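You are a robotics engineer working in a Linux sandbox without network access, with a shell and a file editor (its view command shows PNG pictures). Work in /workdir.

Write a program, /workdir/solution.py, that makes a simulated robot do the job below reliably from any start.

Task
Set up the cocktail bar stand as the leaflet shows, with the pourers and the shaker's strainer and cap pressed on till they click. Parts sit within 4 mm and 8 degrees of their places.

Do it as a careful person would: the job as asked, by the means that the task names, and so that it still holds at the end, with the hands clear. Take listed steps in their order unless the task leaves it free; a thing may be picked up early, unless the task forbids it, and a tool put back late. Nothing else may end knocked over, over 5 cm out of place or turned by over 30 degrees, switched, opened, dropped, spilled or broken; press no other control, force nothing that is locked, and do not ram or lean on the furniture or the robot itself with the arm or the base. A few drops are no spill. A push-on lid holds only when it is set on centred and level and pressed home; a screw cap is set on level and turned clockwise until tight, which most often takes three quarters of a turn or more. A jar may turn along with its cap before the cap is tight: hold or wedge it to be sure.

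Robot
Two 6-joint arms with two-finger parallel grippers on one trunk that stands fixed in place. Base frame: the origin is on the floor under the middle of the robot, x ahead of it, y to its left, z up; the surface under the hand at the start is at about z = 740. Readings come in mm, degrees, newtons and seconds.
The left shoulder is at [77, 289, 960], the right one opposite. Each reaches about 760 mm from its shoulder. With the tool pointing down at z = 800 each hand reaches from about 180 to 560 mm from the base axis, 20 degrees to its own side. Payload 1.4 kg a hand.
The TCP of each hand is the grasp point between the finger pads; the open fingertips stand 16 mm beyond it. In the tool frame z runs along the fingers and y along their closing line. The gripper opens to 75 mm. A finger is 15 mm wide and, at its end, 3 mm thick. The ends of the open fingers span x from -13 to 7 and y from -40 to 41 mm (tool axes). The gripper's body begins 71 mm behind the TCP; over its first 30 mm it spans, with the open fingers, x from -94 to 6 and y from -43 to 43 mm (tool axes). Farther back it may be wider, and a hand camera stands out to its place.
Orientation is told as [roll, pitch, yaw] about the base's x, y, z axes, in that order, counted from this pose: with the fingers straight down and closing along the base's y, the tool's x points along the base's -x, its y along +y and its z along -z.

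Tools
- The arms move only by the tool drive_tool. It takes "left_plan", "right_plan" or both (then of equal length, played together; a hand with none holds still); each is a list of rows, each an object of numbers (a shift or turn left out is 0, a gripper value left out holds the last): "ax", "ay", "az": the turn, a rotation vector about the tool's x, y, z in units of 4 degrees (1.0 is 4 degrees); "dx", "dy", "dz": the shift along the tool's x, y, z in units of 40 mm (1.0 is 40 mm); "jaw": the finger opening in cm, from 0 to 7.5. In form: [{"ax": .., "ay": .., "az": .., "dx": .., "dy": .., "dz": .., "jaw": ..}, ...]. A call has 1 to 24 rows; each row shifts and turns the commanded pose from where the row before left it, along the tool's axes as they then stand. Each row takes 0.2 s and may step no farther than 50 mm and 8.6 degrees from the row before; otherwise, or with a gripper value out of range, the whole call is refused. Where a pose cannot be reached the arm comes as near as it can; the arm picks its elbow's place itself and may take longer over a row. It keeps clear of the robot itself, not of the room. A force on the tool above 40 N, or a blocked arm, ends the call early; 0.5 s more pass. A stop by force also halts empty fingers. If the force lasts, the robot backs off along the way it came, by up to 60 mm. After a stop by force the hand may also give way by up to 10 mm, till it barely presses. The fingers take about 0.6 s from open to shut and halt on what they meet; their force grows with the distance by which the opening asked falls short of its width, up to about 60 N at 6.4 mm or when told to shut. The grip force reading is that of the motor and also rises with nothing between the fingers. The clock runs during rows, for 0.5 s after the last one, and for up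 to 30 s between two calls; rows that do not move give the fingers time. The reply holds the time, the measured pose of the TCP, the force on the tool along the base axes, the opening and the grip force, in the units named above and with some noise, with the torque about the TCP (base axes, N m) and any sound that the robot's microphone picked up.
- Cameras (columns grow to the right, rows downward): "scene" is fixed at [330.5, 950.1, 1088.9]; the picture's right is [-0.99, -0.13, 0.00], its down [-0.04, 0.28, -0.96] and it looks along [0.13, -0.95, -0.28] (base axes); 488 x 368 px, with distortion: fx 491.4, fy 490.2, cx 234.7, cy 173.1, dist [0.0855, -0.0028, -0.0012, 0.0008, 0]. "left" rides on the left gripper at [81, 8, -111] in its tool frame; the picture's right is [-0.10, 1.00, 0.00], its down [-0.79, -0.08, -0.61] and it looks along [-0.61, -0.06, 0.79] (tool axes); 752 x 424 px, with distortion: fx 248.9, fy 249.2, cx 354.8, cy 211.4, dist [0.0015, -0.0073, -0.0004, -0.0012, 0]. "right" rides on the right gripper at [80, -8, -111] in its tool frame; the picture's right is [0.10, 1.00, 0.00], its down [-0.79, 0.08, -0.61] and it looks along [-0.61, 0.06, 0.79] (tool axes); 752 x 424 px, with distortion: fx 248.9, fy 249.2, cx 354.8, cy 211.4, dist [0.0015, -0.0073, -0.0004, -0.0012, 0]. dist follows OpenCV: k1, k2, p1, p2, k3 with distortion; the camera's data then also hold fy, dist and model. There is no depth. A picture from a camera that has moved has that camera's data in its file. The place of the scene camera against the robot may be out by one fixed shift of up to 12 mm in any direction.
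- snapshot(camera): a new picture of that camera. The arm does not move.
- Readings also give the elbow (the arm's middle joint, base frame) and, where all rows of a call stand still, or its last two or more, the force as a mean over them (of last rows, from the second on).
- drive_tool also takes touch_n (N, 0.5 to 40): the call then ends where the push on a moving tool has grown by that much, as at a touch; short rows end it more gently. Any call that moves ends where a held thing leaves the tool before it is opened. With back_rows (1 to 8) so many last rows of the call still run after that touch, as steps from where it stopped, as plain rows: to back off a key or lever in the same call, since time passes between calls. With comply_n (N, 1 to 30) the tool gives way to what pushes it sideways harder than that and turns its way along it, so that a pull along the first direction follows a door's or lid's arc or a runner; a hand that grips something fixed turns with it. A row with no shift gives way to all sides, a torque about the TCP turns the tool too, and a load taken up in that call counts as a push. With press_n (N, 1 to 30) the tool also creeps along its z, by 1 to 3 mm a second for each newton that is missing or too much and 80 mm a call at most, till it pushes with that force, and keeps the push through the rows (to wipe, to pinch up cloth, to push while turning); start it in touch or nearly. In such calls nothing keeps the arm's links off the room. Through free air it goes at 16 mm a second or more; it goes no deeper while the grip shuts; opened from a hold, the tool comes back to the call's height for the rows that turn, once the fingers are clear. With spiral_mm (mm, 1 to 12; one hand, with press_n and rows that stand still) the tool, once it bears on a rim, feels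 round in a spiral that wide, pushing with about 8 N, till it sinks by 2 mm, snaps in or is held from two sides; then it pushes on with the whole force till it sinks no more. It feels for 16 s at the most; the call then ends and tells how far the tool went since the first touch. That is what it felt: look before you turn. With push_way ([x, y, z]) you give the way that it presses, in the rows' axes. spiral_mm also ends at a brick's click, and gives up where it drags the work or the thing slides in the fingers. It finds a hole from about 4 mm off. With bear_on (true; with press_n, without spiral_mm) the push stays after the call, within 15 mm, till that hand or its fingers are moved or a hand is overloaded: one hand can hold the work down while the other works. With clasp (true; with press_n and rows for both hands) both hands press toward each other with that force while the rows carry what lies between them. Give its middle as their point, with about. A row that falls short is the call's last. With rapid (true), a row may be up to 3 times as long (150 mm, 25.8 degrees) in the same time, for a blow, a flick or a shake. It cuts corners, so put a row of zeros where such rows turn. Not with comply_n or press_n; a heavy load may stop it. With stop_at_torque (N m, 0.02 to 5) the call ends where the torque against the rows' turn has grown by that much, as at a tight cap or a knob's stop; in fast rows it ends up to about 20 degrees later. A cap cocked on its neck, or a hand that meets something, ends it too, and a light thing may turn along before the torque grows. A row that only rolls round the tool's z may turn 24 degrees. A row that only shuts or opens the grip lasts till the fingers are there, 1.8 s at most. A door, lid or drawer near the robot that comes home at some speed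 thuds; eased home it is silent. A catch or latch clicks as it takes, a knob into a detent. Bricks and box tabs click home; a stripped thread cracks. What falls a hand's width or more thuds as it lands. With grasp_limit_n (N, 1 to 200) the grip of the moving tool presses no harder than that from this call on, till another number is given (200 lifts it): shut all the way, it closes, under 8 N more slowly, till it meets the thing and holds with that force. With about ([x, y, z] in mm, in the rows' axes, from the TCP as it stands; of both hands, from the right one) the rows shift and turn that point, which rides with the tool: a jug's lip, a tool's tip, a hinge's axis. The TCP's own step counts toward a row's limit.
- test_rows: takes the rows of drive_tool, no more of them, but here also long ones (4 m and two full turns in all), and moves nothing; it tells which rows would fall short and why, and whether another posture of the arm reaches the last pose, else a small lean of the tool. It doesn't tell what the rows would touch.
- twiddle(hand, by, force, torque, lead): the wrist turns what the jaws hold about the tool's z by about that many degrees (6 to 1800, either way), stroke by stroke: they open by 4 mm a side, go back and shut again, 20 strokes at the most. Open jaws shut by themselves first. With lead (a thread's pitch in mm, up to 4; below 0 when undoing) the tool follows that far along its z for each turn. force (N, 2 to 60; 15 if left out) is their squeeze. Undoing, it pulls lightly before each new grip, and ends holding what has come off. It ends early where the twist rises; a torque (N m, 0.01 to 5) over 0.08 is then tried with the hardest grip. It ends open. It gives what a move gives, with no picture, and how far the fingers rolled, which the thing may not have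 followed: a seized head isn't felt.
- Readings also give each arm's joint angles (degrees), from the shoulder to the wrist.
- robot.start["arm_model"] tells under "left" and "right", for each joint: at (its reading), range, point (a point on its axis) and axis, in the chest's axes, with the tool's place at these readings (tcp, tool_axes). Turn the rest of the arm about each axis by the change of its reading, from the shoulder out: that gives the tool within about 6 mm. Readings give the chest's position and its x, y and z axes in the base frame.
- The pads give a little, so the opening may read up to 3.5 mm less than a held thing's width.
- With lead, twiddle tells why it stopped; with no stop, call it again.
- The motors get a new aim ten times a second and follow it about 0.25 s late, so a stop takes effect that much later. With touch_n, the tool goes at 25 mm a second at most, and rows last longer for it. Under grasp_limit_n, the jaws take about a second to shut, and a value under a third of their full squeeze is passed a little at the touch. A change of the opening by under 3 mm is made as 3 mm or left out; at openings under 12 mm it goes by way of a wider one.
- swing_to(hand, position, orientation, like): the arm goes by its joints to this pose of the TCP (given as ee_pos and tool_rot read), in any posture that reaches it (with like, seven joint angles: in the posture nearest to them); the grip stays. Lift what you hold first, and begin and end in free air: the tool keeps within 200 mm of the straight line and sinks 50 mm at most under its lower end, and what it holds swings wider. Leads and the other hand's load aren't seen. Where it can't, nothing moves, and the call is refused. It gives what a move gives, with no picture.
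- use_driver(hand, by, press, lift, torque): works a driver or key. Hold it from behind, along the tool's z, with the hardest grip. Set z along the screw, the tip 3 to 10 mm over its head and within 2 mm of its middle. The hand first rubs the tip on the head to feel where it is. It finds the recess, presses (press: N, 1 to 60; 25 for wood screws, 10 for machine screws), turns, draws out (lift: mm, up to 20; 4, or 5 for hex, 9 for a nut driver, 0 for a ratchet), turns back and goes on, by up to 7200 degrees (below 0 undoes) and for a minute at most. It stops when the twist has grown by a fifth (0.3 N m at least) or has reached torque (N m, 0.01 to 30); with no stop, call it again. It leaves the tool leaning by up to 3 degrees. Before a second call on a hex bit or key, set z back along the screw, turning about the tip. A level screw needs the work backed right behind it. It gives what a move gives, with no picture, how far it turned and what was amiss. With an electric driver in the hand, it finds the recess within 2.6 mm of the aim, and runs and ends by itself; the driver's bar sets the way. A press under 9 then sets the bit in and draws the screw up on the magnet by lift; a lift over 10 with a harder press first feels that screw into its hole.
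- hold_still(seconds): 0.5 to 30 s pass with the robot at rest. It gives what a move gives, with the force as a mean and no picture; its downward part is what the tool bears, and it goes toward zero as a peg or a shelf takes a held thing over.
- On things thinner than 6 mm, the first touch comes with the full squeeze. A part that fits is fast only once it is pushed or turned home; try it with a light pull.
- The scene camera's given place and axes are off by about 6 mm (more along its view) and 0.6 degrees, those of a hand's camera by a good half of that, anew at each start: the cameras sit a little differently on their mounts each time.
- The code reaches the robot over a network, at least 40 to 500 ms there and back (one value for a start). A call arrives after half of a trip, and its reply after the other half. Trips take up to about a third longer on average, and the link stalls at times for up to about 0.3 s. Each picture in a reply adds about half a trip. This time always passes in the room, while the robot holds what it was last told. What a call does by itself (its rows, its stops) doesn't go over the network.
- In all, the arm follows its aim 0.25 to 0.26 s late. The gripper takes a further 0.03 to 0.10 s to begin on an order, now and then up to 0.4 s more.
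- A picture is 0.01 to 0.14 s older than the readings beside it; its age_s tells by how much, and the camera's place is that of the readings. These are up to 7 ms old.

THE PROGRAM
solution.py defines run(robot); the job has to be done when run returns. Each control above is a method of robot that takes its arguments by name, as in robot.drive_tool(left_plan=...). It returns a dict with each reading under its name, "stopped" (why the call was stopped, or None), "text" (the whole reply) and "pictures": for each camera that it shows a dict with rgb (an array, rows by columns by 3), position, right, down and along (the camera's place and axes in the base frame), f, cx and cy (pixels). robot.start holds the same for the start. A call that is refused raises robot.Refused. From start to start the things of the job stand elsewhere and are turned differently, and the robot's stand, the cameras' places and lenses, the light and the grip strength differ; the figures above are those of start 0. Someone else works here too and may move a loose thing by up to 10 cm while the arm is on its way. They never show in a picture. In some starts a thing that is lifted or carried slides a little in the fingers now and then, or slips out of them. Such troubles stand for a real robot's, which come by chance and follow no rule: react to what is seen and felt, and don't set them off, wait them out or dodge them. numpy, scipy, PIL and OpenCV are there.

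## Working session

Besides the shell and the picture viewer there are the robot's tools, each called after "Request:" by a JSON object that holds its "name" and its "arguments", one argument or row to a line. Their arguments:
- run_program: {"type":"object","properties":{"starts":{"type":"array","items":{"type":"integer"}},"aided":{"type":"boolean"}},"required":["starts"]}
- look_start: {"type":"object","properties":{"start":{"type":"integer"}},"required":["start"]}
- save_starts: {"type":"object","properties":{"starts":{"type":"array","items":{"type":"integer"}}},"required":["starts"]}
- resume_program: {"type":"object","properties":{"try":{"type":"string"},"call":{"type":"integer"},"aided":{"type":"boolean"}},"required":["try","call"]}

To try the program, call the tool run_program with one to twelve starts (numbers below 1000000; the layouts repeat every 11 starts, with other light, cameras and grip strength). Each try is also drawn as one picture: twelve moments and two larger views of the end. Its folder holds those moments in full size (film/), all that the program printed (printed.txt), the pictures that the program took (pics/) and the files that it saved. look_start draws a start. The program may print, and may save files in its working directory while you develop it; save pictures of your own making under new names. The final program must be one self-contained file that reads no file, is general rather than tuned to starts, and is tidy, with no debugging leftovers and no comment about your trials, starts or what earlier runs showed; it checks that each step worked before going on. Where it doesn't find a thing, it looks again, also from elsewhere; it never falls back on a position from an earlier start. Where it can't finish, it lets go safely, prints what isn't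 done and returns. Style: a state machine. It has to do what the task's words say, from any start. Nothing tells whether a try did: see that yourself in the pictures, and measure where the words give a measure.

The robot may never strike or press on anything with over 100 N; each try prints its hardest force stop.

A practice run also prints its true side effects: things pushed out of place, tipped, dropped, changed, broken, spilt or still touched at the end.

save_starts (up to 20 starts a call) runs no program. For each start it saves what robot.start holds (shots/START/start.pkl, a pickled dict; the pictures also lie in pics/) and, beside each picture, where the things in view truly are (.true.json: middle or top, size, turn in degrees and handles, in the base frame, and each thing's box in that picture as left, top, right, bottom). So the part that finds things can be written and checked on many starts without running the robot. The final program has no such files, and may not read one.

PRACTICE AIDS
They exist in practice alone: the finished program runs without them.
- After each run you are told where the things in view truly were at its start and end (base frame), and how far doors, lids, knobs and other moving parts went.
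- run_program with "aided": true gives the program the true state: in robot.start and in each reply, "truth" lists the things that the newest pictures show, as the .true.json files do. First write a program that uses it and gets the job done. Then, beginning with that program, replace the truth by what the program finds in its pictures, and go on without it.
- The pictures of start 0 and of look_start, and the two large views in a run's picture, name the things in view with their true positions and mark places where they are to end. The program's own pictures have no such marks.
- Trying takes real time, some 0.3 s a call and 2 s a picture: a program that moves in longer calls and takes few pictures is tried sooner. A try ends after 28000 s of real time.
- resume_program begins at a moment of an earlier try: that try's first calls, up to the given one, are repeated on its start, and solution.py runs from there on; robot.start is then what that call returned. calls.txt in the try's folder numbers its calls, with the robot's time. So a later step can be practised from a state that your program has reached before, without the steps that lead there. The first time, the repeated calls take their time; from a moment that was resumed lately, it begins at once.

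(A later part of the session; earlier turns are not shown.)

```bash
cd /workdir/dev/src; cat a_kin.py b_shapes.py c_view.py
```

```text
import copy

import cv2
import numpy as np
from scipy.spatial import ConvexHull
from scipy.spatial.transform import Rotation

cv2.setNumThreads(1)
RNG = np.random.default_rng(0)
UP = np.array([0., 0., 1.])

# ---------------------------------------------------------------- the arms' geometry (mm, radians)

SIGN = {'left': 1, 'right': -1}
UPPER_ARM, FOREARM, FOREARM_BEND, WRIST = 264., 252.26, np.radians(13.76), 74.
WRIST_TO_TCP = np.array([44., 0., 166.3])
JOINT_LOW = np.radians([-148, -88, 2, -88, -88, -118])
JOINT_HIGH = np.radians([148, 118, 175, 88, 88, 118])
FINGERS_DOWN = np.diag([-1., 1., -1.])


def unit(v):
    return v / np.maximum(np.linalg.norm(v, axis=-1, keepdims=True), 1e-9)


def norm(v):
    return np.linalg.norm(v, axis=-1)


def dot(a, b):
    return (a * b).sum(-1)


def wrap(angle):
    return (angle + np.pi) % (2 * np.pi) - np.pi


def heading(angle):
    return np.stack([np.cos(angle), np.sin(angle), 0 * angle], -1)


def turn(vector):
    return Rotation.from_rotvec(vector).as_matrix()


def turn_of(matrix):
    return Rotation.from_matrix(matrix).as_rotvec()


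def apply(matrices, vectors):
    return np.einsum('...ij,...j->...i', matrices, vectors)


def tool_axes(yaw, lean):
    """The tool closing level, its fingers leaning from straight down toward the heading `yaw`."""
    ahead, lean = heading(np.asarray(yaw, float)), np.asarray(lean, float)[..., None]
    z = np.sin(lean) * ahead - np.cos(lean) * UP
    y = np.cross(UP, ahead) + 0 * z
    return np.stack([np.cross(y, z), y, z], -1)


def arm_base(side):
    return np.array([60., 300. * SIGN[side], 960.])


def forward(side, q):
    """TCP, tool axes and the places of elbow, forearm end and wrist motor for joint angles q[..., 6]."""
    out = heading(q[..., 0])
    across = np.cross(UP, out)
    a = np.moveaxis(q, -1, 0)[..., None]

    def way(pitch):
        return np.sin(pitch) * out + np.cos(pitch) * UP

    pitch = a[1] + a[2] + a[3]
    elbow = arm_base(side) + 20 * out + UPPER_ARM * way(a[1])
    forearm = elbow + FOREARM * way(a[1] + a[2] - FOREARM_BEND)
    wrist = forearm + WRIST * way(pitch)
    z = np.cos(a[4]) * way(pitch) + np.sin(a[4]) * across
    y = np.cos(a[5]) * (np.cos(a[4]) * across - np.sin(a[4]) * way(pitch)) + np.sin(a[5]) * way(pitch - np.pi / 2)
    axes = np.stack([np.cross(y, z), y, z], -1)
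    return wrist + axes @ WRIST_TO_TCP, axes, np.stack([elbow, forearm, wrist + 65 * way(pitch - np.pi / 2)], -2)


def inverse(side, tcp, axes):
    """Joint angles for tool poses; NaN where they are out of reach."""
    wrist = tcp - axes @ WRIST_TO_TCP - arm_base(side)
    azimuth = np.arctan2(wrist[..., 1], wrist[..., 0])
    out = heading(azimuth)
    across = np.cross(UP, out)
    y, z = axes[..., 1], axes[..., 2]
    swing = np.arcsin(np.clip(dot(z, across), -1, 1))
    pitch = np.arctan2(dot(z, out), z[..., 2]) % (2 * np.pi)
    r = dot(wrist, out) - 20 - WRIST * np.sin(pitch)
    h = wrist[..., 2] - WRIST * np.cos(pitch)
    cos = (r * r + h * h - UPPER_ARM ** 2 - FOREARM ** 2) / (2 * UPPER_ARM * FOREARM)
    bend = np.arccos(np.where(np.abs(cos) <= 1, cos, np.nan))
    shoulder = np.arctan2(r, h) - np.arctan2(FOREARM * np.sin(bend), UPPER_ARM + FOREARM * cos)
    s, c = np.sin(pitch)[..., None], np.cos(pitch)[..., None]
    level = np.cos(swing)[..., None] * across - np.sin(swing)[..., None] * (s * out + c * UP)
    roll = np.arctan2(dot(y, s * UP - c * out), dot(y, level))
    elbow = bend + FOREARM_BEND
    return np.stack([azimuth, shoulder, elbow, pitch - shoulder - elbow, swing, roll], -1)


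def joint_room(q):
    """Degrees to the nearest joint limit or to the stretched elbow; negative when out of reach."""
    room = np.minimum(q - JOINT_LOW, JOINT_HIGH - q).min(-1)
    return np.degrees(np.nan_to_num(np.minimum(room, q[..., 2] - FOREARM_BEND - .2), nan=-1.))


def gravity_torque(side, q):
    """Rough torque of the arm's own weight on each joint, N m."""
    tcp, axes, links = forward(side, q[..., None, :] + 1e-4 * np.eye(7, 6))
    height = 1.1 * links[..., 0, 2] + .95 * links[..., 1, 2] + 1.2 * (tcp + axes @ [-38., 0., -120.])[..., 2]
    return 9.81e-3 * (height[..., 6:] - height[..., :6]) / 1e-4


# ---------------------------------------------------------------- the things (mm)

TABLE = 740.


class Board:
    """A wooden block with round holes; its origin is the middle of its top, x to its back."""

    def __init__(self, size, holes, rings=()):
        self.half, self.thickness, self.holes, self.rings = np.array(size[:2]) / 2, size[2], holes, rings
        self.origin, self.axes, self.reach = np.zeros(3), np.eye(3), norm(np.r_[self.half, self.thickness])

    @property
    def middle(self):
        return self.origin

    def put(self, x, y, yaw, floor=TABLE):
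        self.origin, self.axes = np.array([x, y, floor + self.thickness]), turn(yaw * UP)
        return self

    def local(self, points):
        return (points - self.origin) @ self.axes

    def hole(self, name):
        return self.origin + self.axes @ [*self.holes[name][:2], 0.]

    def distance(self, points):
        outside = np.abs(self.local(points) + [0, 0, self.thickness / 2]) - [*self.half, self.thickness / 2]
        return norm(np.maximum(outside, 0)) + np.minimum(outside.max(-1), 0)

    def edges(self, eye):
        """Points on the edges that can be seen from `eye`, and the edges' directions."""
        points, ways = [], []
        for u, v, radius in (*self.holes.values(), *self.rings):
            out = heading(np.linspace(0, 2 * np.pi, int(8 + 1.3 * radius), endpoint=False))
            points.append([u, v, 0] + radius * out)
            ways.append(np.cross(UP, out))
        for k, sign in ((0, 1), (0, -1), (1, 1), (1, -1)):
            way = np.eye(3)[1 - k]
            line = sign * self.half[k] * np.eye(3)[k] + np.arange(5 - self.half[1 - k], self.half[1 - k], 10)[:, None] * way
            facing = sign * self.local(eye)[k] > self.half[k] + 20
            for drop in (0, self.thickness)[:1 + facing]:
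                points.append(line - drop * UP)
                ways.append(way + 0 * line)
        return self.origin + np.vstack(points) @ self.axes.T, np.vstack(ways) @ self.axes.T


PICK_HOLES = {f'pick {k + 1}': (-39.8, 136.7 - 34.17 * k, 2.25) for k in range(4)}
STAND_SIZE = (150, 320, 30)
STAND_HOLES = {'orange': (36, 122.8, 20.45), 'green': (36, 58.6, 20.45), 'red': (36, -5.6, 20.45),
               'muddler': (38, -59.8, 12.2), 'tin': (34, -119.8, 24.5), 'jar': (-38, -23.5, 24.5),
               'jigger': (-42, -125.8, 16.6), 'stirrer': (-39.8, -77.9, 3.), **PICK_HOLES}
STAND_RINGS = [(u, v, radius + 3.15) for u, v, radius in STAND_HOLES.values() if radius < 5]
RACK_SIZE = (92, 240, 24)
RACK_HOLES = dict(enumerate([(25.5, -80, 12.2), (25.5, -13.5, 3.), (25.5, 95.5, 2.25), (25.5, 48, 2.25), (-26, -56, 2.25),
                             (-26, -100, 2.25), (-26, 95.5, 5.7), (-26, 43.5, 5.7), (-26, -8, 5.7)]))
LEAFLET_SIZE, LEAFLET_LEAN = (300, 420, 20), np.radians(28)

# A finger in tool axes: its back edge (x, z), and its thickness at the front face (z, y).
FINGER_FRONT = 6.
FINGER_BACK = np.array([(-5, 16), (-8.5, 12), (-14, 6), (-19, 0), (-26, -8), (-32.5, -16), (-40, -23), (-85, -71)])
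FINGER_THICKNESS = np.array([(16, 2.5), (8, 4), (0, 5.4), (-10, 7.1), (-22, 11.8), (-48, 22.5), (-56, 25), (-71, 25)])


def finger_back(z):
    return np.interp(-z, -FINGER_BACK[:, 1], FINGER_BACK[:, 0])


def finger_thickness(z):
    return np.interp(-z, -FINGER_THICKNESS[:, 0], FINGER_THICKNESS[:, 1])


def finger_edges(opening):
    """The open fingers' outline as the hand's camera sees it, in tool axes."""
    points, ways = [], []
    for sign in (1, -1):
        gap = opening / 2
        low, high = np.arange(14., -22, -2), np.arange(14., -46, -2)
        lines = [np.c_[finger_back(low), sign * (gap + .05 * np.maximum(-low, 0)), low],
                 np.c_[FINGER_FRONT + 0 * high, sign * (gap + finger_thickness(high)), high]]
        lines += [np.array([[FINGER_FRONT, sign * (gap + y), 16.] for y in np.linspace(.9, 1.6, 8)]),
                  np.array([[x, sign * gap, 16.] for x in (4, 2, 0, -2, -4)])]
        points += lines
        ways += [unit(np.gradient(line, axis=0)) for line in lines]
    return np.vstack(points), np.vstack(ways)


def hand_outline(opening):
    """Convex pieces of the hand (corners in tool axes) that hide the room from its camera."""
    pieces = [np.array([(x, y, z) for x in (8, -94) for y in (-44, 44) for z in (-64, -110)], float)]
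    for sign in (1, -1):
        for heights in ((16, 0, -16), (-16, -40, -71)):
            pieces.append(np.array([(x, sign * (opening / 2 + y), z) for z in heights
                                    for x in (FINGER_FRONT, finger_back(z)) for y in (0, finger_thickness(z))]))
        pieces.append(np.array([(x, sign * (opening / 2 + y), z) for x in (8, -40) for y in (-36, 27) for z in (-56, -71)]))
    return pieces


def behind_hand(opening, eye, points, margin=.6):
    """Which of the points the hand hides from `eye`, all in tool axes."""
    hidden = np.zeros(len(points), bool)
    for piece in hand_outline(opening):
        faces = ConvexHull(piece).equations
        start, end = faces[:, :3] @ eye + faces[:, 3] - margin, points @ faces[:, :3].T + faces[:, 3] - margin
        crossing = start / (start - end + 1e-9)
        enter, leave = np.where(start > 0, crossing, 0).max(1), np.where(end > 0, crossing, 1).min(1)
        hidden |= (enter < leave) & ~((start > 0) & (end > 0)).any(1)
    return hidden


def hand_balls(opening):
    """Balls (x, y, z, radius) in tool axes that fill the fingers, the gripper's body and the camera."""
    balls = []
    for z in (14.7, 9, 3, -4, -12, -22, -34, -47, -60):
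        radius = finger_thickness(z) / 2
        count = int((FINGER_FRONT - finger_back(z)) / max(6, 2 * radius)) + 2
        balls += [(x, sign * (opening / 2 + radius), z, radius) for sign in (1, -1)
                  for x in np.linspace(FINGER_FRONT - radius, finger_back(z) + radius, count)]
    balls += [(-94, sign * (opening / 2 + 10), -66, 12) for sign in (1, -1)]
    balls += [(x, y, -82, 17) for x in (-8, -44, -80) for y in (-30, 0, 30)]
    balls += [(-44, 0, z, 32) for z in (-115, -145, -175)] + [(x, 0, -121, 10) for x in range(0, 71, 14)]
    balls += [(88, y, -120.5, 14) for y in (-7, 7)]
    return np.array(balls, float)


def arc(height, radius, half_length, half_width, first, last):
    """Profile points (height, radius) on an ellipse, by angle from its bottom."""
    angles = np.radians(np.linspace(first, last, int(abs(last - first) / 7.5) + 1))
    return list(zip(height - half_length * np.cos(angles), radius + half_width * np.sin(angles)))


LABEL_HEIGHTS, LABEL_REACH = np.arange(24., 51), np.radians(72)


class Shape:
    """A turned part: its profile as (height, radius) from the foot up, and the circles that show on it."""

    def __init__(self, profile, rings=(), labelled=False):
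        self.profile, self.rings, self.labelled = np.array(profile, float), rings, labelled
        self.length, self.radius = self.profile.max(0)
        steps = np.diff(self.profile, axis=0)
        counts = np.ceil(norm(steps) / 2).astype(int)
        self.samples = np.vstack([start + step * (np.arange(n)[:, None] + .5) / n
                                  for start, step, n in zip(self.profile, steps, counts)])
        self.slopes = np.repeat(unit(steps), counts, axis=0)

    def radius_at(self, height):
        return np.interp(height, *self.profile.T)


class Body:
    """A shape with its foot at `foot`, standing along `axis` and facing `front`."""

    def __init__(self, shape, foot, axis=UP, front=(-1., .01, .01)):
        self.shape, self.foot, self.axis = shape, np.array(foot, float), np.array(axis, float)
        side = unit(np.cross(self.axis, front))
        self.front = np.cross(side, self.axis)
        self.axes = np.column_stack([self.front, side, self.axis])
        self.middle, self.reach = self.at(shape.length / 2), np.hypot(shape.length / 2, shape.radius)

    def at(self, height):
        return self.foot + np.asarray(height, float)[..., None] * self.axis

    def moved(self, rotation=np.eye(3), shift=0., pivot=0.):
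        return Body(self.shape, rotation @ (self.foot - pivot) + pivot + shift, rotation @ self.axis, rotation @ self.front)

    def twisted(self, twist, pivot):
        return self.moved(turn(twist[:3]), twist[3:], pivot)

    def seen_from(self, tcp, axes):
        """The same body, told in a tool's frame."""
        return self.moved(axes.T, -tcp, tcp)

    def carried(self, tcp, axes):
        """A body that is told in a tool's frame, as it is in the room."""
        return self.moved(axes, tcp)

    def balls(self):
        """Small balls (x, y, z, radius) that line the surface."""
        balls = []
        for height in np.linspace(2, self.shape.length - 2, int(self.shape.length / 14) + 2):
            radius = max(self.shape.radius_at(height + np.array([-4, 0, 4])).max() - 2, 0)
            out = heading(np.linspace(0, 2 * np.pi, int(radius / 2.5) + (4 if radius > 1 else 1), endpoint=False))
            balls.append(np.c_[self.at(height) + radius * out @ self.axes.T, 2 + 0 * out[:, 0]])
        return np.vstack(balls)

    def distance(self, points):
        height = (points - self.foot) @ self.axis
        out = norm(points - self.at(height))
        inner = height.clip(0, self.shape.length)
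        sideways, endways = out - self.shape.radius_at(inner), np.abs(height - self.shape.length / 2) - self.shape.length / 2
        return np.hypot(sideways.clip(0), endways.clip(0)) + np.maximum(sideways, endways).clip(None, 0)

    def edges(self, eye):
        """Points on the outline seen from `eye` and on the rings, with the edges' directions."""
        level = (eye - self.foot) @ self.axis
        toward = eye - self.at(level)
        away, toward = norm(toward), unit(toward)
        side = np.cross(self.axis, toward)
        (height, radius), (rise, flare) = self.shape.samples.T, self.shape.slopes.T
        cos = (radius - flare / np.maximum(rise, 1e-6) * (height - level)) / max(away, 1e-6)
        rim = np.abs(cos) < 1
        points, ways = [], []
        for sign in (1, -1):
            out = cos[rim, None] * toward + sign * np.sqrt(1 - cos[rim, None] ** 2) * side
            points.append(self.at(height[rim]) + radius[rim, None] * out)
            ways.append(unit(np.cross(rise[rim, None] * out - flare[rim, None] * self.axis, points[-1] - eye)))
        for height, radius in self.shape.rings:
            angle = np.linspace(0, 2 * np.pi, int(8 + 2.5 * radius), endpoint=False)[:, None]
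            out = np.cos(angle) * toward + np.sin(angle) * side
            points.append(self.at(height) + radius * out)
            ways.append(np.cross(self.axis, out))
        for out in heading(np.array([-LABEL_REACH, LABEL_REACH])) @ self.axes.T:
            if self.shape.labelled and out @ toward > .25 + self.shape.radius / away:
                points.append(self.at(LABEL_HEIGHTS) + self.shape.radius * out)
                ways.append(self.axis + 0 * points[-1])
        points, ways = np.vstack(points), np.vstack(ways)
        seen = ~hidden_by([self], eye, points, -.25)
        return points[seen], ways[seen]


def hidden_by(solids, eye, points, margin=.7):
    """Which of the points lie behind one of the solids."""
    hidden = np.zeros(len(points), bool)
    way = unit(eye - points)
    for solid in solids:
        middle, reach, limit = solid.middle, solid.reach + 1, -1. if isinstance(solid, Board) else margin
        nearest = dot(middle - points, way)
        near = ~hidden & (nearest > -reach) & (norm(points + nearest[:, None] * way - middle) < reach)
        if near.any():
            first = np.maximum(nearest[near] - reach, 0)[:, None]
            steps = first + (nearest[near, None] + reach - first) * np.linspace(.1, 1, 40) ** 1.5
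            hidden[near] = solid.distance(points[near, None] + steps[..., None] * way[near, None]).min(1) < limit
    return hidden


BOTTLE = Shape([(0, 20), *arc(54, 0, 22, 20, 90, 150), (75, 8.9), (78, 8.7), (88, 8.7), (89, 9.5), (94, 9.5), (95, 8.8)],
               [(0, 20), (95, 5.8), (94.3, 9.4)], labelled=True)
JAR = Shape([(0, 24), (54, 24), (56, 23), (67, 23), (68, 22)], [(0, 24), (56, 23), (67.5, 22.7)])
JIGGER = Shape([(0, 16), (18, 16.3), (50, 21)], [(0, 16), (50, 20.7)])
TIN = Shape([(0, 24), (100, 27.3)], [(0, 24), (100, 26.5)])
STRAINER = Shape([(0, 30.5), *arc(10, 10, 20, 20.5, 90, 165), (31, 14), (45, 14)], [(0, 30.5), (45, 14)])
CAP = Shape([(0, 18), (20, 17), (24, 14.5)], [(0, 18), (24, 14.5)])
POURER = Shape([(0, 5), (12, 5.7), (12.1, 10), (23, 10), (28, 2.5), (45, 2)], [(0, 5), (12, 5.7), (12.1, 10), (23, 10), (45, 2)])
MUDDLER = Shape([(0, 12), (25, 12), (50, 8), (80, 7), (125, 10), *arc(134, 0, 8, 10.3, 90, 180)], [(0, 12)])
STIRRER = Shape([(0, 2.7), (132, 2.7), *arc(140.5, 0, 8.5, 8.5, 22.5, 180)], [(0, 2.7)])
PICK = Shape([(0, .2), (6, 1.6), (69.5, 1.6), *arc(80, 0, 10.5, 7, 15, 180)])

# Colours as the two contrasts with the table's colour (see View.contrast), and their spreads.
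COLOURS = {'red': (1.2, .27, .4, .25), 'orange': (.75, .65, .22, .22), 'green': (-.85, 0, .35, .3),
           'brass': (.2, .62, .15, .18), 'olive': (-.35, .42, .2, .2), 'walnut': (.45, .36, .14, .14),
           'steel': (-.18, -.26, .09, .14), 'paper': (-.2, -.35, .1, .15), 'pine': (-.04, .16, .06, .08),
           'label': (-.15, -.15, .1, .15)}


class Kind:
    """A kind of part: its shape, the heights on it that show its colour, and the score of a sure find."""

    def __init__(self, name, shape, colour, heights, sure, count=1, floor=TABLE, lies=False, rim=0):
        self.name, self.shape, self.colour, self.heights, self.sure = name, shape, colour, heights, sure
        self.count, self.floor, self.lies, self.rim = count, floor, lies, rim

    def standing(self, x, y):
        return Body(self.shape, [x, y, self.floor])

    def lying(self, x, y, yaw):
        """On its side on the table, its middle over (x, y) and its top toward the heading `yaw`."""
        height, radius = self.shape.profile.T
        slopes = np.linspace(-.3, .3, 61)
        lifts = (radius + slopes[:, None] * (.45 * self.shape.length - height)).max(1)
        slope = slopes[lifts.argmin()]
        axis = unit(heading(np.float64(yaw)) + slope * UP)
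        middle = [x, y, TABLE + lifts.min() + slope * .05 * self.shape.length]
        return Body(self.shape, middle - axis * self.shape.length / 2, axis)


RACK_FLOOR = 744.
KINDS = {kind.name: kind for kind in (
    *(Kind(colour, BOTTLE, colour, (20, 62, 82), .25) for colour in ('orange', 'green', 'red')),
    Kind('jar', JAR, 'brass', (58, 68), .3),
    Kind('tin', TIN, 'steel', (100,), .25, rim=27),
    Kind('strainer', STRAINER, 'steel', (30, 45), .22, rim=14),
    Kind('jigger', JIGGER, 'steel', (50,), .28, rim=20.5),
    Kind('cap', CAP, 'steel', (24,), .25, rim=14.5),
    Kind('muddler', MUDDLER, 'walnut', (45, 90, 132), .25, floor=RACK_FLOOR),
    Kind('stirrer', STIRRER, 'steel', (141,), .2, floor=RACK_FLOOR),
    Kind('pick', PICK, 'olive', (79,), .14, count=4, floor=RACK_FLOOR),
    Kind('pourer', POURER, 'brass', (18,), .14, count=3, lies=True))}


# ---------------------------------------------------------------- pictures and edge fitting

EDGE_NOISE = .7
HUES = np.array([[1 / 3, 1 / 3, 1 / 3], [1.6, -1.6, 0], [.5, .5, -1]]).T


def sample(image, pixels):
    flat = pixels.reshape(-1, 2).astype(np.float32)
    padded = np.pad(flat, ((0, -len(flat) % 256), (0, 0))).reshape(-1, 256, 2)
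    values = cv2.remap(image, padded, None, cv2.INTER_LINEAR)
    return values.reshape(padded.shape[0] * 256, -1)[:len(flat)].reshape(*pixels.shape[:-1], -1)


def edge_field(contrast, faint=.035):
    """Edge strength, from 0 to 1, times (cos, sin) of twice the gradient's angle."""
    light = 8 * (cv2.blur(contrast[..., 0], (7, 7))[..., None] + .3)
    gx, gy = cv2.Sobel(contrast, -1, 1, 0) / light, cv2.Sobel(contrast, -1, 0, 1) / light
    field = np.dstack([(gx * gx - gy * gy).sum(2), 2 * (gx * gy).sum(2)])
    return field / (norm(field)[..., None] + faint ** 2)


class View:
    """A picture of a hand's camera, with the best estimate of where the camera was."""

    def __init__(self, picture, side, joints, opening):
        self.rgb = np.ascontiguousarray(picture['rgb'][..., :3])
        self.focal = np.array([picture['f'], picture.get('fy', picture['f'])])
        self.centre = np.array([picture['cx'], picture['cy']])
        self.lens = np.array(picture.get('dist', np.zeros(5)))
        self.side, self.joints, self.opening = side, joints, opening
        self.eye = self.axes = self.free = self.wood = None
        self.cache = {}

    def like(self, rgb):
        """Another picture of the same camera, with nothing masked."""
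        other = copy.copy(self)
        other.rgb, other.free, other.cache = rgb, np.ones_like(self.free), {}
        return other

    def pixels(self, local):
        xy = local[..., :2] / np.maximum(local[..., 2:], 1.)
        x, y = xy[..., 0], xy[..., 1]
        r2 = np.minimum(x * x + y * y, 4.)
        k1, k2, p1, p2, k3 = self.lens
        gain = 1 + r2 * (k1 + r2 * (k2 + r2 * k3))
        return self.centre + self.focal * np.stack([x * gain + 2 * p1 * x * y + p2 * (r2 + 2 * x * x),
                                                    y * gain + 2 * p2 * x * y + p1 * (r2 + 2 * y * y)], -1)

    def project(self, points):
        return self.pixels((points - self.eye) @ self.axes)

    def mask_hand(self, mount_place, mount_axes):
        free = np.zeros(self.rgb.shape[:2], np.uint8)
        free[1:-1, 1:-1] = 1
        for piece in hand_outline(self.opening):
            corners = self.pixels((piece - mount_place) @ mount_axes)
            cv2.fillConvexPoly(free, cv2.convexHull(corners.round().astype(np.int32)), 0)
        self.free = cv2.erode(free, np.ones((7, 7), np.uint8))

    def shows(self, points):
        column, row = np.moveaxis(self.project(points).round(), -1, 0)
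        height, width = self.free.shape
        inside = self.free[row.clip(0, height - 1).astype(int), column.clip(0, width - 1).astype(int)] > 0
        return inside & (unit(points - self.eye) @ self.axes[:, 2] > .4)

    def learn_wood(self):
        """The table's colour in this picture; all other colours are told against it."""
        grid = np.mgrid[200:700:20, -500:560:20, TABLE:TABLE + 1].reshape(3, -1).T
        seen = self.shows(grid)
        colours = (sample(self.rgb, self.project(grid[seen])) if seen.sum() > 30 else self.rgb[::8, ::8].reshape(-1, 3)) + 1.
        colours = colours[colours.sum(1) >= np.percentile(colours.sum(1), 35)]
        self.wood = np.median(colours, 0)

    def contrast(self):
        """Brightness, and the two ways in which a colour can differ from the table's, weighted for edges."""
        if 'contrast' not in self.cache:
            self.cache['contrast'] = cv2.GaussianBlur(cv2.transform(self.rgb.astype(np.float32), HUES.T / self.wood), (0, 0), .6)
        return self.cache['contrast']

    def likeness(self, colour):
        """How much each pixel looks like one of the COLOURS, from 0 to 1."""
        if colour not in self.cache:
            image = self.contrast()
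            hue = image[..., 1:] / (image[..., :1] + .1)
            *centre, wide, high = COLOURS[colour]
            match = np.exp(-.5 * (((hue - np.float32(centre)) / np.float32([wide, high])) ** 2).sum(2))
            self.cache[colour] = cv2.GaussianBlur(match / (match + .25) * 1.25 * self.free, (0, 0), 1.2)
        return self.cache[colour]

    def edge_field(self, blur):
        if 'field' not in self.cache:
            self.cache['field'] = edge_field(self.contrast()) * self.free[..., None]
        if blur not in self.cache:
            self.cache[blur] = cv2.GaussianBlur(self.cache['field'], (0, 0), blur)
        return self.cache[blur]

    def normals(self, points, ways):
        along = unit(self.project(points + .05 * ways) - self.project(points))
        return along[..., ::-1] * [1, -1]

    def motion(self, points, pivot):
        """How the points' pixels move with a turn about `pivot` and a shift of what they lie on."""
        shift = np.stack([self.project(points + .01 * step) - self.project(points) for step in np.eye(3)], -1) / .01
        return np.concatenate([np.cross((points - pivot)[:, None], shift), shift], -1)


def doubled(normals):
    x, y = normals[..., 0], normals[..., 1]
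    return np.stack([x * x - y * y, 2 * x * y], -1)


def search_edges(view, points, ways, pivot, spread, blurs):
    """The turn and shift, drawn from the covariance `spread`, that best lays the edges on the picture's."""
    pixels, motion = view.project(points), view.motion(points, pivot)
    wanted = doubled(view.normals(points, ways))
    mean, now = np.zeros(6), spread
    for k, blur in enumerate(blurs):
        twists = RNG.multivariate_normal(mean, now, 400 if k else 1200, method='eigh')
        moved = pixels + (twists @ motion.reshape(-1, 6).T).reshape(len(twists), -1, 2)
        score = np.einsum('tpc,pc->t', sample(view.edge_field(blur), moved), wanted)
        best = twists[np.argsort(-score)[:12]]
        mean = best[:4].mean(0)
        now = np.cov(best.T) + spread * .1 ** (1 + .5 * k)
    return mean


def refine_edges(view, points, ways, pivot, spread, start, widths=(1.6, 1.1, .8, .6, .5, .5)):
    """Fit edges to a fraction of a pixel. Gives the twist, what the picture tells of it, and the share found."""
    normals = view.normals(points, ways)
    slope = np.einsum('pc,pck->pk', normals, view.motion(points, pivot))
    offsets = np.arange(-6, 6.1, .5)
    lines = sample(view.contrast(), view.project(points)[:, None] + offsets[:, None] * normals[:, None])
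    strength = norm(lines[:, 2:] - lines[:, :-2]) / (lines[..., 0].mean(1, keepdims=True) + .3)
    before, here, after = strength[:, :-2], strength[:, 1:-1], strength[:, 2:]
    places = offsets[2:-2] + .25 * (before - after) / np.minimum(before - 2 * here + after, -1e-6)
    peaks = np.where((here > before) & (here >= after), here ** 2 / (here ** 2 + .04 ** 2), 0)
    prior, twist = np.linalg.inv(spread), np.zeros(6)
    for width in widths:
        pull = peaks / (1 + ((places - (slope @ twist)[:, None]) / width) ** 2) ** 2
        nearest = pull.argmax(1)[:, None]
        weight, target = np.take_along_axis(pull, nearest, 1), np.take_along_axis(places, nearest, 1)
        weighted = slope * weight / (EDGE_NOISE * width / widths[-1]) ** 2
        information = weighted.T @ slope
        twist = np.linalg.solve(information + prior, (weighted.T @ target)[:, 0] - prior @ start)
    return twist, information, float(weight.mean())


def fit_edges(view, edges, pivot, spread, blurs=(), rounds=2):
    """Fit a rigid thing. `edges(rotation, shift)` gives its visible edges after that move about `pivot`."""
    twist, information, found = np.zeros(6), np.zeros((6, 6)), 0.
    stages = [blurs[:3], blurs[3:]] if len(blurs) > 3 else [blurs] * bool(blurs)
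    for k, stage in enumerate(stages + [None] * rounds):
        points, ways = edges(turn(twist[:3]), twist[3:])
        if len(points) < 8:
            return np.zeros(6), np.zeros((6, 6)), 0.
        if stage:
            step = search_edges(view, points, ways, pivot + twist[3:], spread * .1 ** k, stage)
        else:
            step, information, found = refine_edges(view, points, ways, pivot + twist[3:], spread, twist)
        twist = np.r_[turn_of(turn(step[:3]) @ turn(twist[:3])), twist[3:] + step[3:]]
    return twist, information, found
```

```bash
cd /workdir/dev/src; cat d_calib.py e_find.py
```

```text
# ---------------------------------------------------------------- where the hands truly are

def camera_mount(start, side):
    """The camera's place and axes in the tool's frame, as the robot tells them."""
    picture = start['pictures'][side]
    tool = read_axes(start[f'{side}_tool_rot'])
    return tool.T @ (np.array(picture['position']) - start[f'{side}_ee_pos']), tool.T @ picture_axes(picture)


def read_axes(roll_pitch_yaw):
    return Rotation.from_euler('xyz', roll_pitch_yaw, degrees=True).as_matrix() @ FINGERS_DOWN


def picture_axes(picture):
    return Rotation.from_matrix(np.array([picture['right'], picture['down'], picture['along']]).T).as_matrix()


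class Calibration:
    """Each joint's offset and the stand's place, fitted to all sightings of the stand."""

    # Per arm: six joint offsets, the hand's twist and the base's tilt; then the hand's and the base's shift.
    PRIOR = np.r_[np.radians([0, -.2, .65, 0, 0, 0, 0, -.65, 0, 0, -.4, 0]), .8, 0, -.9, 0, 0, 0]
    SPREAD = np.r_[np.radians([1., .5, .6, 2., 2., 2.5, .2, .2, .2, .3, .3, .01]), .8, .8, 1., 8, 5, 3]
    FIRST = {'left': 3, 'right': 21}
    SAG = np.radians([0, .04, 0, .55, .3, 0])
    WIND_UP = np.array([.5, .1, .07, .1, .04, .09])
    PLAY = np.radians([.08, .06, .06, .1, .12, .12])

    def __init__(self, start, stand):
        self.stand = stand
        self.told_mount = {side: camera_mount(start, side) for side in SIGN}
        self.mount = dict(self.told_mount)
        self.prior = np.r_[500., 0., 0., self.PRIOR, self.PRIOR]
        self.spread = np.r_[30., 30., .03, self.SPREAD, self.SPREAD]
        self.state, self.covariance = self.prior.copy(), np.diag(self.spread ** 2)
        self.sightings = {side: [] for side in SIGN}

    def flexed(self, side, read, lag=0.):
        """The read angles with what gravity and the motors' pull (command less reading) add to them."""
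        return read + self.SAG * gravity_torque(side, read) - np.clip(self.WIND_UP * lag, -.004, .004)

    def errors(self, side, state=None):
        """Joint offsets, the hand's turn and shift, and the base's turn and shift."""
        values = (self.state if state is None else state)[self.FIRST[side]:]
        return values[:6], turn(values[6:9]), values[12:15], turn(values[9:12]), values[15:18]

    def tool(self, side, flexed, state=None):
        offsets, twist, hand_shift, tilt, base_shift = self.errors(side, state)
        tcp, axes, _ = forward(side, flexed + offsets)
        return (tcp + axes @ hand_shift - arm_base(side)) @ tilt.T + arm_base(side) + base_shift, tilt @ axes @ twist

    def joints_for(self, side, tcp, axes):
        """The readings at which the tool truly has this pose."""
        offsets, twist, hand_shift, tilt, base_shift = self.errors(side)
        axes = tilt.T @ axes @ twist.T
        tcp = (tcp - base_shift - arm_base(side)) @ tilt + arm_base(side) - axes @ hand_shift
        flexed = inverse(side, tcp, axes) - offsets
        return 2 * flexed - self.flexed(side, flexed)

    def camera(self, side, flexed, state=None):
        tcp, axes = self.tool(side, flexed, state)
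        return tcp + axes @ self.mount[side][0], axes @ self.mount[side][1]

    def pose_view(self, view):
        view.eye, view.axes = self.camera(view.side, view.joints)

    def fit_mount(self, views):
        """The open fingers, which stand still in all of a camera's pictures, show how the camera sits."""
        first = views[0]
        still = first.like(np.sort([view.rgb for view in views], axis=0)[len(views) * 2 // 3])
        still.eye, still.axes = self.told_mount[first.side]
        points, ways = finger_edges(first.opening)
        twist, _, found = fit_edges(still, lambda rotation, shift: ((points - still.eye) @ rotation.T + still.eye + shift,
                                                                    ways @ rotation.T),
                                    still.eye, np.diag([.004] * 3 + [3.5] * 3) ** 2, (3, 2, 1.2))
        if found > .4:
            back = turn(-twist[:3])
            self.mount[first.side] = still.eye - back @ twist[3:], back @ still.axes
        return found > .4

    def misfit(self, side, joints, seen_place, seen_axes, state):
        """Turn and shift from the stand's modelled place to where each sighting puts it."""
        eye, axes = self.camera(side, joints, state)
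        place = eye + np.einsum('nij,nj->ni', axes, seen_place)
        return np.c_[turn_of(axes @ seen_axes @ turn(-state[2] * UP)), place - [*state[:2], self.stand.origin[2]]]

    def linearise(self, side, *sighting):
        first, size = self.FIRST[side], len(self.state)
        misfit = self.misfit(side, *sighting, self.state)
        slope = np.zeros((len(misfit), 6, size))
        for k in (0, 1, 2, *range(first, first + len(self.PRIOR))):
            slope[..., k] = (self.misfit(side, *sighting, self.state + 1e-5 * np.eye(size)[k]) - misfit) / 1e-5
        play = slope[..., first:first + 6] * self.PLAY
        return misfit, slope, play @ play.transpose(0, 2, 1) + np.diag([.001] * 3 + [.3] * 3) ** 2

    def doubt(self, view):
        """Covariance of the stand's place as this view will find it."""
        seen = view.axes.T @ (self.stand.origin - view.eye), view.axes.T @ self.stand.axes
        _, slope, play = self.linearise(view.side, view.joints[None], seen[0][None], seen[1][None])
        return slope[0] @ self.covariance @ slope[0].T + play[0]

    def add(self, view, twist, information):
        seen = view.axes.T @ (self.stand.origin + twist[3:] - view.eye), view.axes.T @ turn(twist[:3]) @ self.stand.axes
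        self.sightings[view.side].append((view.joints, *seen, information))

    def update(self, rounds=2):
        for _ in range(rounds):
            normal, pull = np.diag(self.spread ** -2.), (self.prior - self.state) / self.spread ** 2
            for side, sightings in self.sightings.items():
                if sightings:
                    *sighting, information = map(np.array, zip(*sightings))
                    misfit, slope, play = self.linearise(side, *sighting)
                    weight = np.linalg.solve(np.eye(6) + information @ play, information)
                    weight /= np.sqrt(1 + np.einsum('ni,nij,nj->n', misfit, weight, misfit) / 12)[:, None, None]
                    normal += np.einsum('nik,nil->kl', slope, weight @ slope)
                    pull -= np.einsum('nik,ni->k', weight @ slope, misfit)
            self.covariance = np.linalg.inv(normal)
            self.state = self.state + self.covariance @ pull
        self.stand.put(*self.state[:3])

    def guess_stand(self, views):
        """The stand is the dark oblong on the table."""
        grid = np.mgrid[200:800:5, -500:500:5, 0:1][..., 0].transpose(1, 2, 0) + [0, 0, TABLE + self.stand.thickness]
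        total = sum(view.shows(grid) * np.clip(1 - (sample(view.rgb, view.project(grid)) / view.wood)[..., 1], -.1, .5)
                    for view in views)
        dark = (total / (1. + sum(view.shows(grid) for view in views))).astype(np.float32)
        patch = np.mgrid[-200:205:5, -200:205:5, 0:1][..., 0].transpose(1, 2, 0)
        best = -np.inf
        for yaw in np.radians(np.arange(-40, 41, 10)):
            outside = (np.abs(patch @ turn(yaw * UP))[..., :2] - self.stand.half).max(-1)
            kernel = (outside < 0) - .7 * ((outside > 5) & (outside < 35))
            score = cv2.filter2D(dark, -1, kernel.astype(np.float32))[25:-10, 20:-20]
            if score.max() > best:
                best = score.max()
                self.prior[:3] = *grid[25:-10, 20:-20][np.unravel_index(score.argmax(), score.shape)][:2], yaw
        self.state[:3] = self.prior[:3]
        self.stand.put(*self.prior[:3])

    def fit_stand(self, view, riders=(), others=()):
        """Fit the stand together with the parts that ride on it; `others` only hide it. Gives what fit_edges gives."""
        group, pivot = [self.stand, *riders], self.stand.origin

        def edges(rotation, shift):
            eye, pieces = (view.eye - pivot - shift) @ rotation + pivot, []
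            for solid in group:
                points, ways = solid.edges(eye)
                moved = (points - pivot) @ rotation.T + pivot + shift
                good = view.shows(moved) & (norm(points - eye) < 600)
                if solid is self.stand:
                    good &= unit(points - eye)[:, 2] < -.3
                good[good] = ~hidden_by([other for other in group if other is not solid], eye, points[good])
                good[good] = ~hidden_by(others, view.eye, moved[good])
                pieces.append((moved[good], ways[good] @ rotation.T))
            return map(np.vstack, zip(*pieces))

        points, _ = edges(np.eye(3), np.zeros(3))
        if len(points) < 60:
            return np.zeros(6), np.zeros((6, 6)), 0.
        spread = 2 * self.doubt(view)
        motion = view.motion(points, pivot)
        slip = np.sqrt(((motion @ spread) * motion).sum() / len(points))
        return fit_edges(view, edges, pivot, spread, (7, 5, 4, 3, 2, 1.2) if slip > 8 else (3, 2, 1.2) if slip > 3 else (1.5, 1.2))


# ---------------------------------------------------------------- finding the parts

CELL = 3


def view_weight(view, points):
    return view.shows(points) * np.minimum(300 / norm(points - view.eye), 1.3) ** 2


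def floor_grid(area):
    """Points over ((x0, x1), (y0, y1)); x grows with the column and y with the row."""
    return np.mgrid[area[0][0]:area[0][1]:CELL, area[1][0]:area[1][1]:CELL, 0:1][..., 0].T.astype(np.float32)


def overhead(views, grid, wanted):
    """Maps of the grid, averaged over the views. `wanted` holds (level, colour); without colour it is the edges."""
    totals, weights = dict.fromkeys(wanted, 0.), {level: .3 for level, _ in wanted}
    for view in views:
        for level in weights:
            points = grid + np.float32(level * UP)
            pixels, weight = view.project(points), np.float32(view_weight(view, points))[..., None]
            weights[level] = weights[level] + weight
            for colour in {colour for at, colour in wanted if at == level}:
                image = sample(view.likeness(colour), pixels) if colour else edge_field(sample(view.contrast(), pixels))
                totals[level, colour] = totals[level, colour] + weight * image
        view.cache.clear()
    return {key: total / weights[key[0]] for key, total in totals.items()}


def match_outline(field, points, ways):
    """How well level edges, given about their origin, fit an overhead edge map at each cell."""
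    reach = int(np.abs(points[:, :2]).max() / CELL) + 2
    kernel = np.zeros((2 * reach + 1, 2 * reach + 1, 2), np.float32)
    column, row = (points[:, :2] / CELL).round().astype(int).T + reach
    np.add.at(kernel, (row, column), -doubled(ways) / len(points))
    return sum(cv2.filter2D(cv2.GaussianBlur(field[..., k], (0, 0), .6), -1, kernel[..., k]) for k in (0, 1))


def best_cell(grid, score_at, settings):
    """The x, y and setting with the highest score."""
    scores = np.array([score_at(setting) for setting in settings])
    k, row, column = np.unravel_index(scores.argmax(), scores.shape)
    return *grid[row, column, :2], settings[k]


def find_rack(views, stand):
    rack = Board(RACK_SIZE, RACK_HOLES)
    grid, level = floor_grid(((250, 800), (-700, 700))), TABLE + rack.thickness
    maps = overhead(views, grid, [(level, None), (level, 'pine')])
    pine = cv2.blur(maps[level, 'pine'], (25, 25)) * (stand.distance(grid + level * UP) > 35)
    points, ways = rack.edges(UP)
    rack.put(*best_cell(grid, lambda yaw: pine ** .5 * match_outline(maps[level, None], points @ turn(-yaw * UP),
                                                                     ways @ turn(-yaw * UP)), np.radians(np.arange(-60, 61, 1.5))))
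    return rack


def find_leaflet(views, stand):
    """The leaflet leans back behind the stand; its foot is where the table ends and paper begins."""
    grid = floor_grid(((stand.origin[0] + 50, 1000), (-700, 700)))
    paper = overhead(views, grid, [(TABLE, 'paper')])[TABLE, 'paper']
    patch = floor_grid(((-240, 241), (-240, 241)))

    def score_at(yaw):
        back, left = np.moveaxis(patch @ turn(yaw * UP), -1, 0)[:2]
        inside = (back > 0) & (np.abs(left) < LEAFLET_SIZE[1] / 2)
        return cv2.filter2D(paper, -1, np.float32((2. * inside - 1) * (np.abs(back) < 20) * (np.abs(left) < 235)))

    x, y, yaw = best_cell(grid, score_at, np.radians(np.arange(-30, 31, 2)))
    leaflet = Board(LEAFLET_SIZE, {})
    leaflet.axes = turn(yaw * UP) @ turn([0, LEAFLET_LEAN - np.pi / 2, 0])
    leaflet.origin = [x, y, TABLE] + leaflet.axes[:, 0] * leaflet.half[0]
    return leaflet


def find_bystanders(views, stand):
    """The low round things near the table's two ends, each as a drum that covers it."""
    drums = []
    for side in (-1, 1):
        grid = floor_grid(((300, 800), sorted(stand.origin[1] + side * np.array([380, 680]))))
        edges = overhead(views, grid, [(TABLE + 18, None)])[TABLE + 18, None]
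        out = heading(np.linspace(0, 2 * np.pi, 160, endpoint=False))
        x, y, radius = best_cell(grid, lambda radius: match_outline(edges, radius * out, np.cross(UP, out)), np.arange(44, 66, 2))
        drums.append(Body(Shape([(0, radius + 3), (30, radius + 3)]), [x, y, TABLE]))
    return drums


def likely_spots(views, searches, area, solids):
    """For each (kind, lying) the places where the views agree on its colour and on its rim."""
    grid = floor_grid(area)
    levels = {(kind, lying): [round(z / 2) * 2 for z in (kind.lying(0, 0, 0) if lying else kind.standing(0, 0)).at(kind.heights)[:, 2]]
              for kind, lying in searches}
    wanted = [(level, kind.colour) for kind, lying in searches for level in levels[kind, lying]]
    maps = overhead(views, grid, wanted + [(levels[kind, lying][-1], None) for kind, lying in searches if kind.rim and not lying])
    spots = {}
    for kind, lying in searches:
        colour = np.mean([maps[level, kind.colour] for level in levels[kind, lying]], axis=0)
        score = cv2.GaussianBlur(colour, (0, 0), .3 + kind.shape.radius / 10)
        if kind.rim and not lying:
            out = heading(np.linspace(0, 2 * np.pi, 90, endpoint=False))
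            score = (.3 + score) * match_outline(maps[levels[kind, lying][-1], None], kind.rim * out, np.cross(UP, out))
        else:
            score = score - .8 * cv2.GaussianBlur(colour, (0, 0), 3 + kind.shape.radius / 2)
        for solid in solids:
            score *= solid.distance(grid + (levels[kind, lying][0] if kind.floor > TABLE else TABLE + 12) * UP) > 5
        peaks = (score == cv2.dilate(score, np.ones((9, 9)))) & (score > .02)
        spots[kind, lying] = grid[peaks][np.argsort(-score[peaks])[:5 + 2 * kind.count], :2]
    return spots


def find_parts(views, searches, area, solids):
    """Candidates (score, kind, body), best first, from colour and outline in several views."""
    trials = []
    for (kind, lying), spots in likely_spots(views, searches, area, solids).items():
        for x, y in spots:
            if lying:
                bodies = [kind.lying(x, y, yaw) for yaw in np.radians(np.arange(0, 360, 15))]
                trials += [(kind, body.moved(np.eye(3), (body.middle - body.at(np.mean(kind.heights))) * [1, 1, 0], 0))
                           for body in bodies]
            else:
                trials.append((kind, kind.standing(x, y)))
    if not trials:
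        return []
    shifts = np.mgrid[-8:8.1:2, -8:8.1:2, 0:1].reshape(3, -1).T
    closeness = np.array([view_weight(view, np.array([body.at(np.max(kind.heights)) for kind, body in trials]))
                          for view in views])
    closeness *= closeness >= np.sort(closeness, axis=0)[-min(6, len(views))]
    totals, weights = np.zeros((len(trials), len(shifts))), np.full(len(trials), .4)
    for view, close in zip(views, closeness):
        for k in np.flatnonzero(close):
            kind, body = trials[k]
            points, ways = body.edges(view.eye)
            seen = view.shows(points) & (points[:, 2] > TABLE + 25 * (kind.floor > TABLE and body.axis[2] > .5) - 5)
            if seen.sum() > 10:
                weight = close[k] * seen.mean()
                pixels = view.project(points[seen]) + (view.project(body.middle + shifts) - view.project(body.middle))[:, None]
                outline = dot(sample(view.edge_field(1.5), pixels), doubled(view.normals(points[seen], ways[seen]))).mean(1)
                colour = sample(view.likeness(kind.colour), view.project(body.at(kind.heights) + shifts[:, None])).mean((1, 2))
                totals[k] += weight * outline.clip(0) * (.3 + colour)
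                weights[k] += weight
        view.cache.clear()
    scores = totals / weights[:, None]
    return sorted(((score.max(), kind, body.moved(np.eye(3), shifts[score.argmax()], 0))
                   for score, (kind, body) in zip(scores, trials)), key=lambda found: -found[0])


def find_label(views, bottle, colour, solids):
    """The bottle, facing the way in which its glass is covered by the label."""
    angles = np.radians(np.arange(0, 360, 2))
    out = heading(angles) @ bottle.axes.T
    points = bottle.at([25, 28, 36, 49])[:, None] + bottle.shape.radius * out
    votes, weights = 0., .05
    for view in views:
        weight = view_weight(view, points) * (dot(out, unit(view.eye - points)) - .2).clip(0) ** 2
        weight[weight > 0] *= ~hidden_by(solids, view.eye, points[weight > 0])
        light = sample(view.rgb, view.project(points)) / view.wood
        hue = (light @ HUES)[..., 1:] / (light.mean(-1, keepdims=True) + .1)
        glass, paper = np.array(COLOURS[colour][:2]), np.array(COLOURS['label'][:2])
        votes += (weight * np.tanh(6 * (.4 - (hue - paper) @ (glass - paper) / norm(glass - paper) ** 2))).sum(0)
        weights += weight.sum(0)
    cover = np.tanh((LABEL_REACH - np.abs(wrap(angles[:, None] - angles))) / .05)
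    score = cover @ (votes / weights) + .02 * np.cos(angles[:, None] - angles) @ (1 / (1 + weights))
    return Body(bottle.shape, bottle.foot, bottle.axis, out[score.argmax()])


def fit_body(view, body, spread, pivot, hidden, blurs=(3, 2, 1.2)):
    """Fit a part's outline in one view. Gives the body, what the view tells of its pose, and the share found."""
    def edges(rotation, shift):
        points, ways = body.moved(rotation, shift, pivot).edges(view.eye)
        good = view.shows(points)
        good[good] = ~hidden(points[good])
        return points[good], ways[good]

    twist, information, found = fit_edges(view, edges, pivot, spread, blurs)
    return body.twisted(twist, pivot), information, found


def spread_along(axes, turns, shifts):
    """A covariance of turn and shift, from their sizes along the columns of `axes`."""
    both = np.kron(np.eye(2), axes)
    return both @ np.diag(np.r_[turns, shifts] ** 2) @ both.T
```

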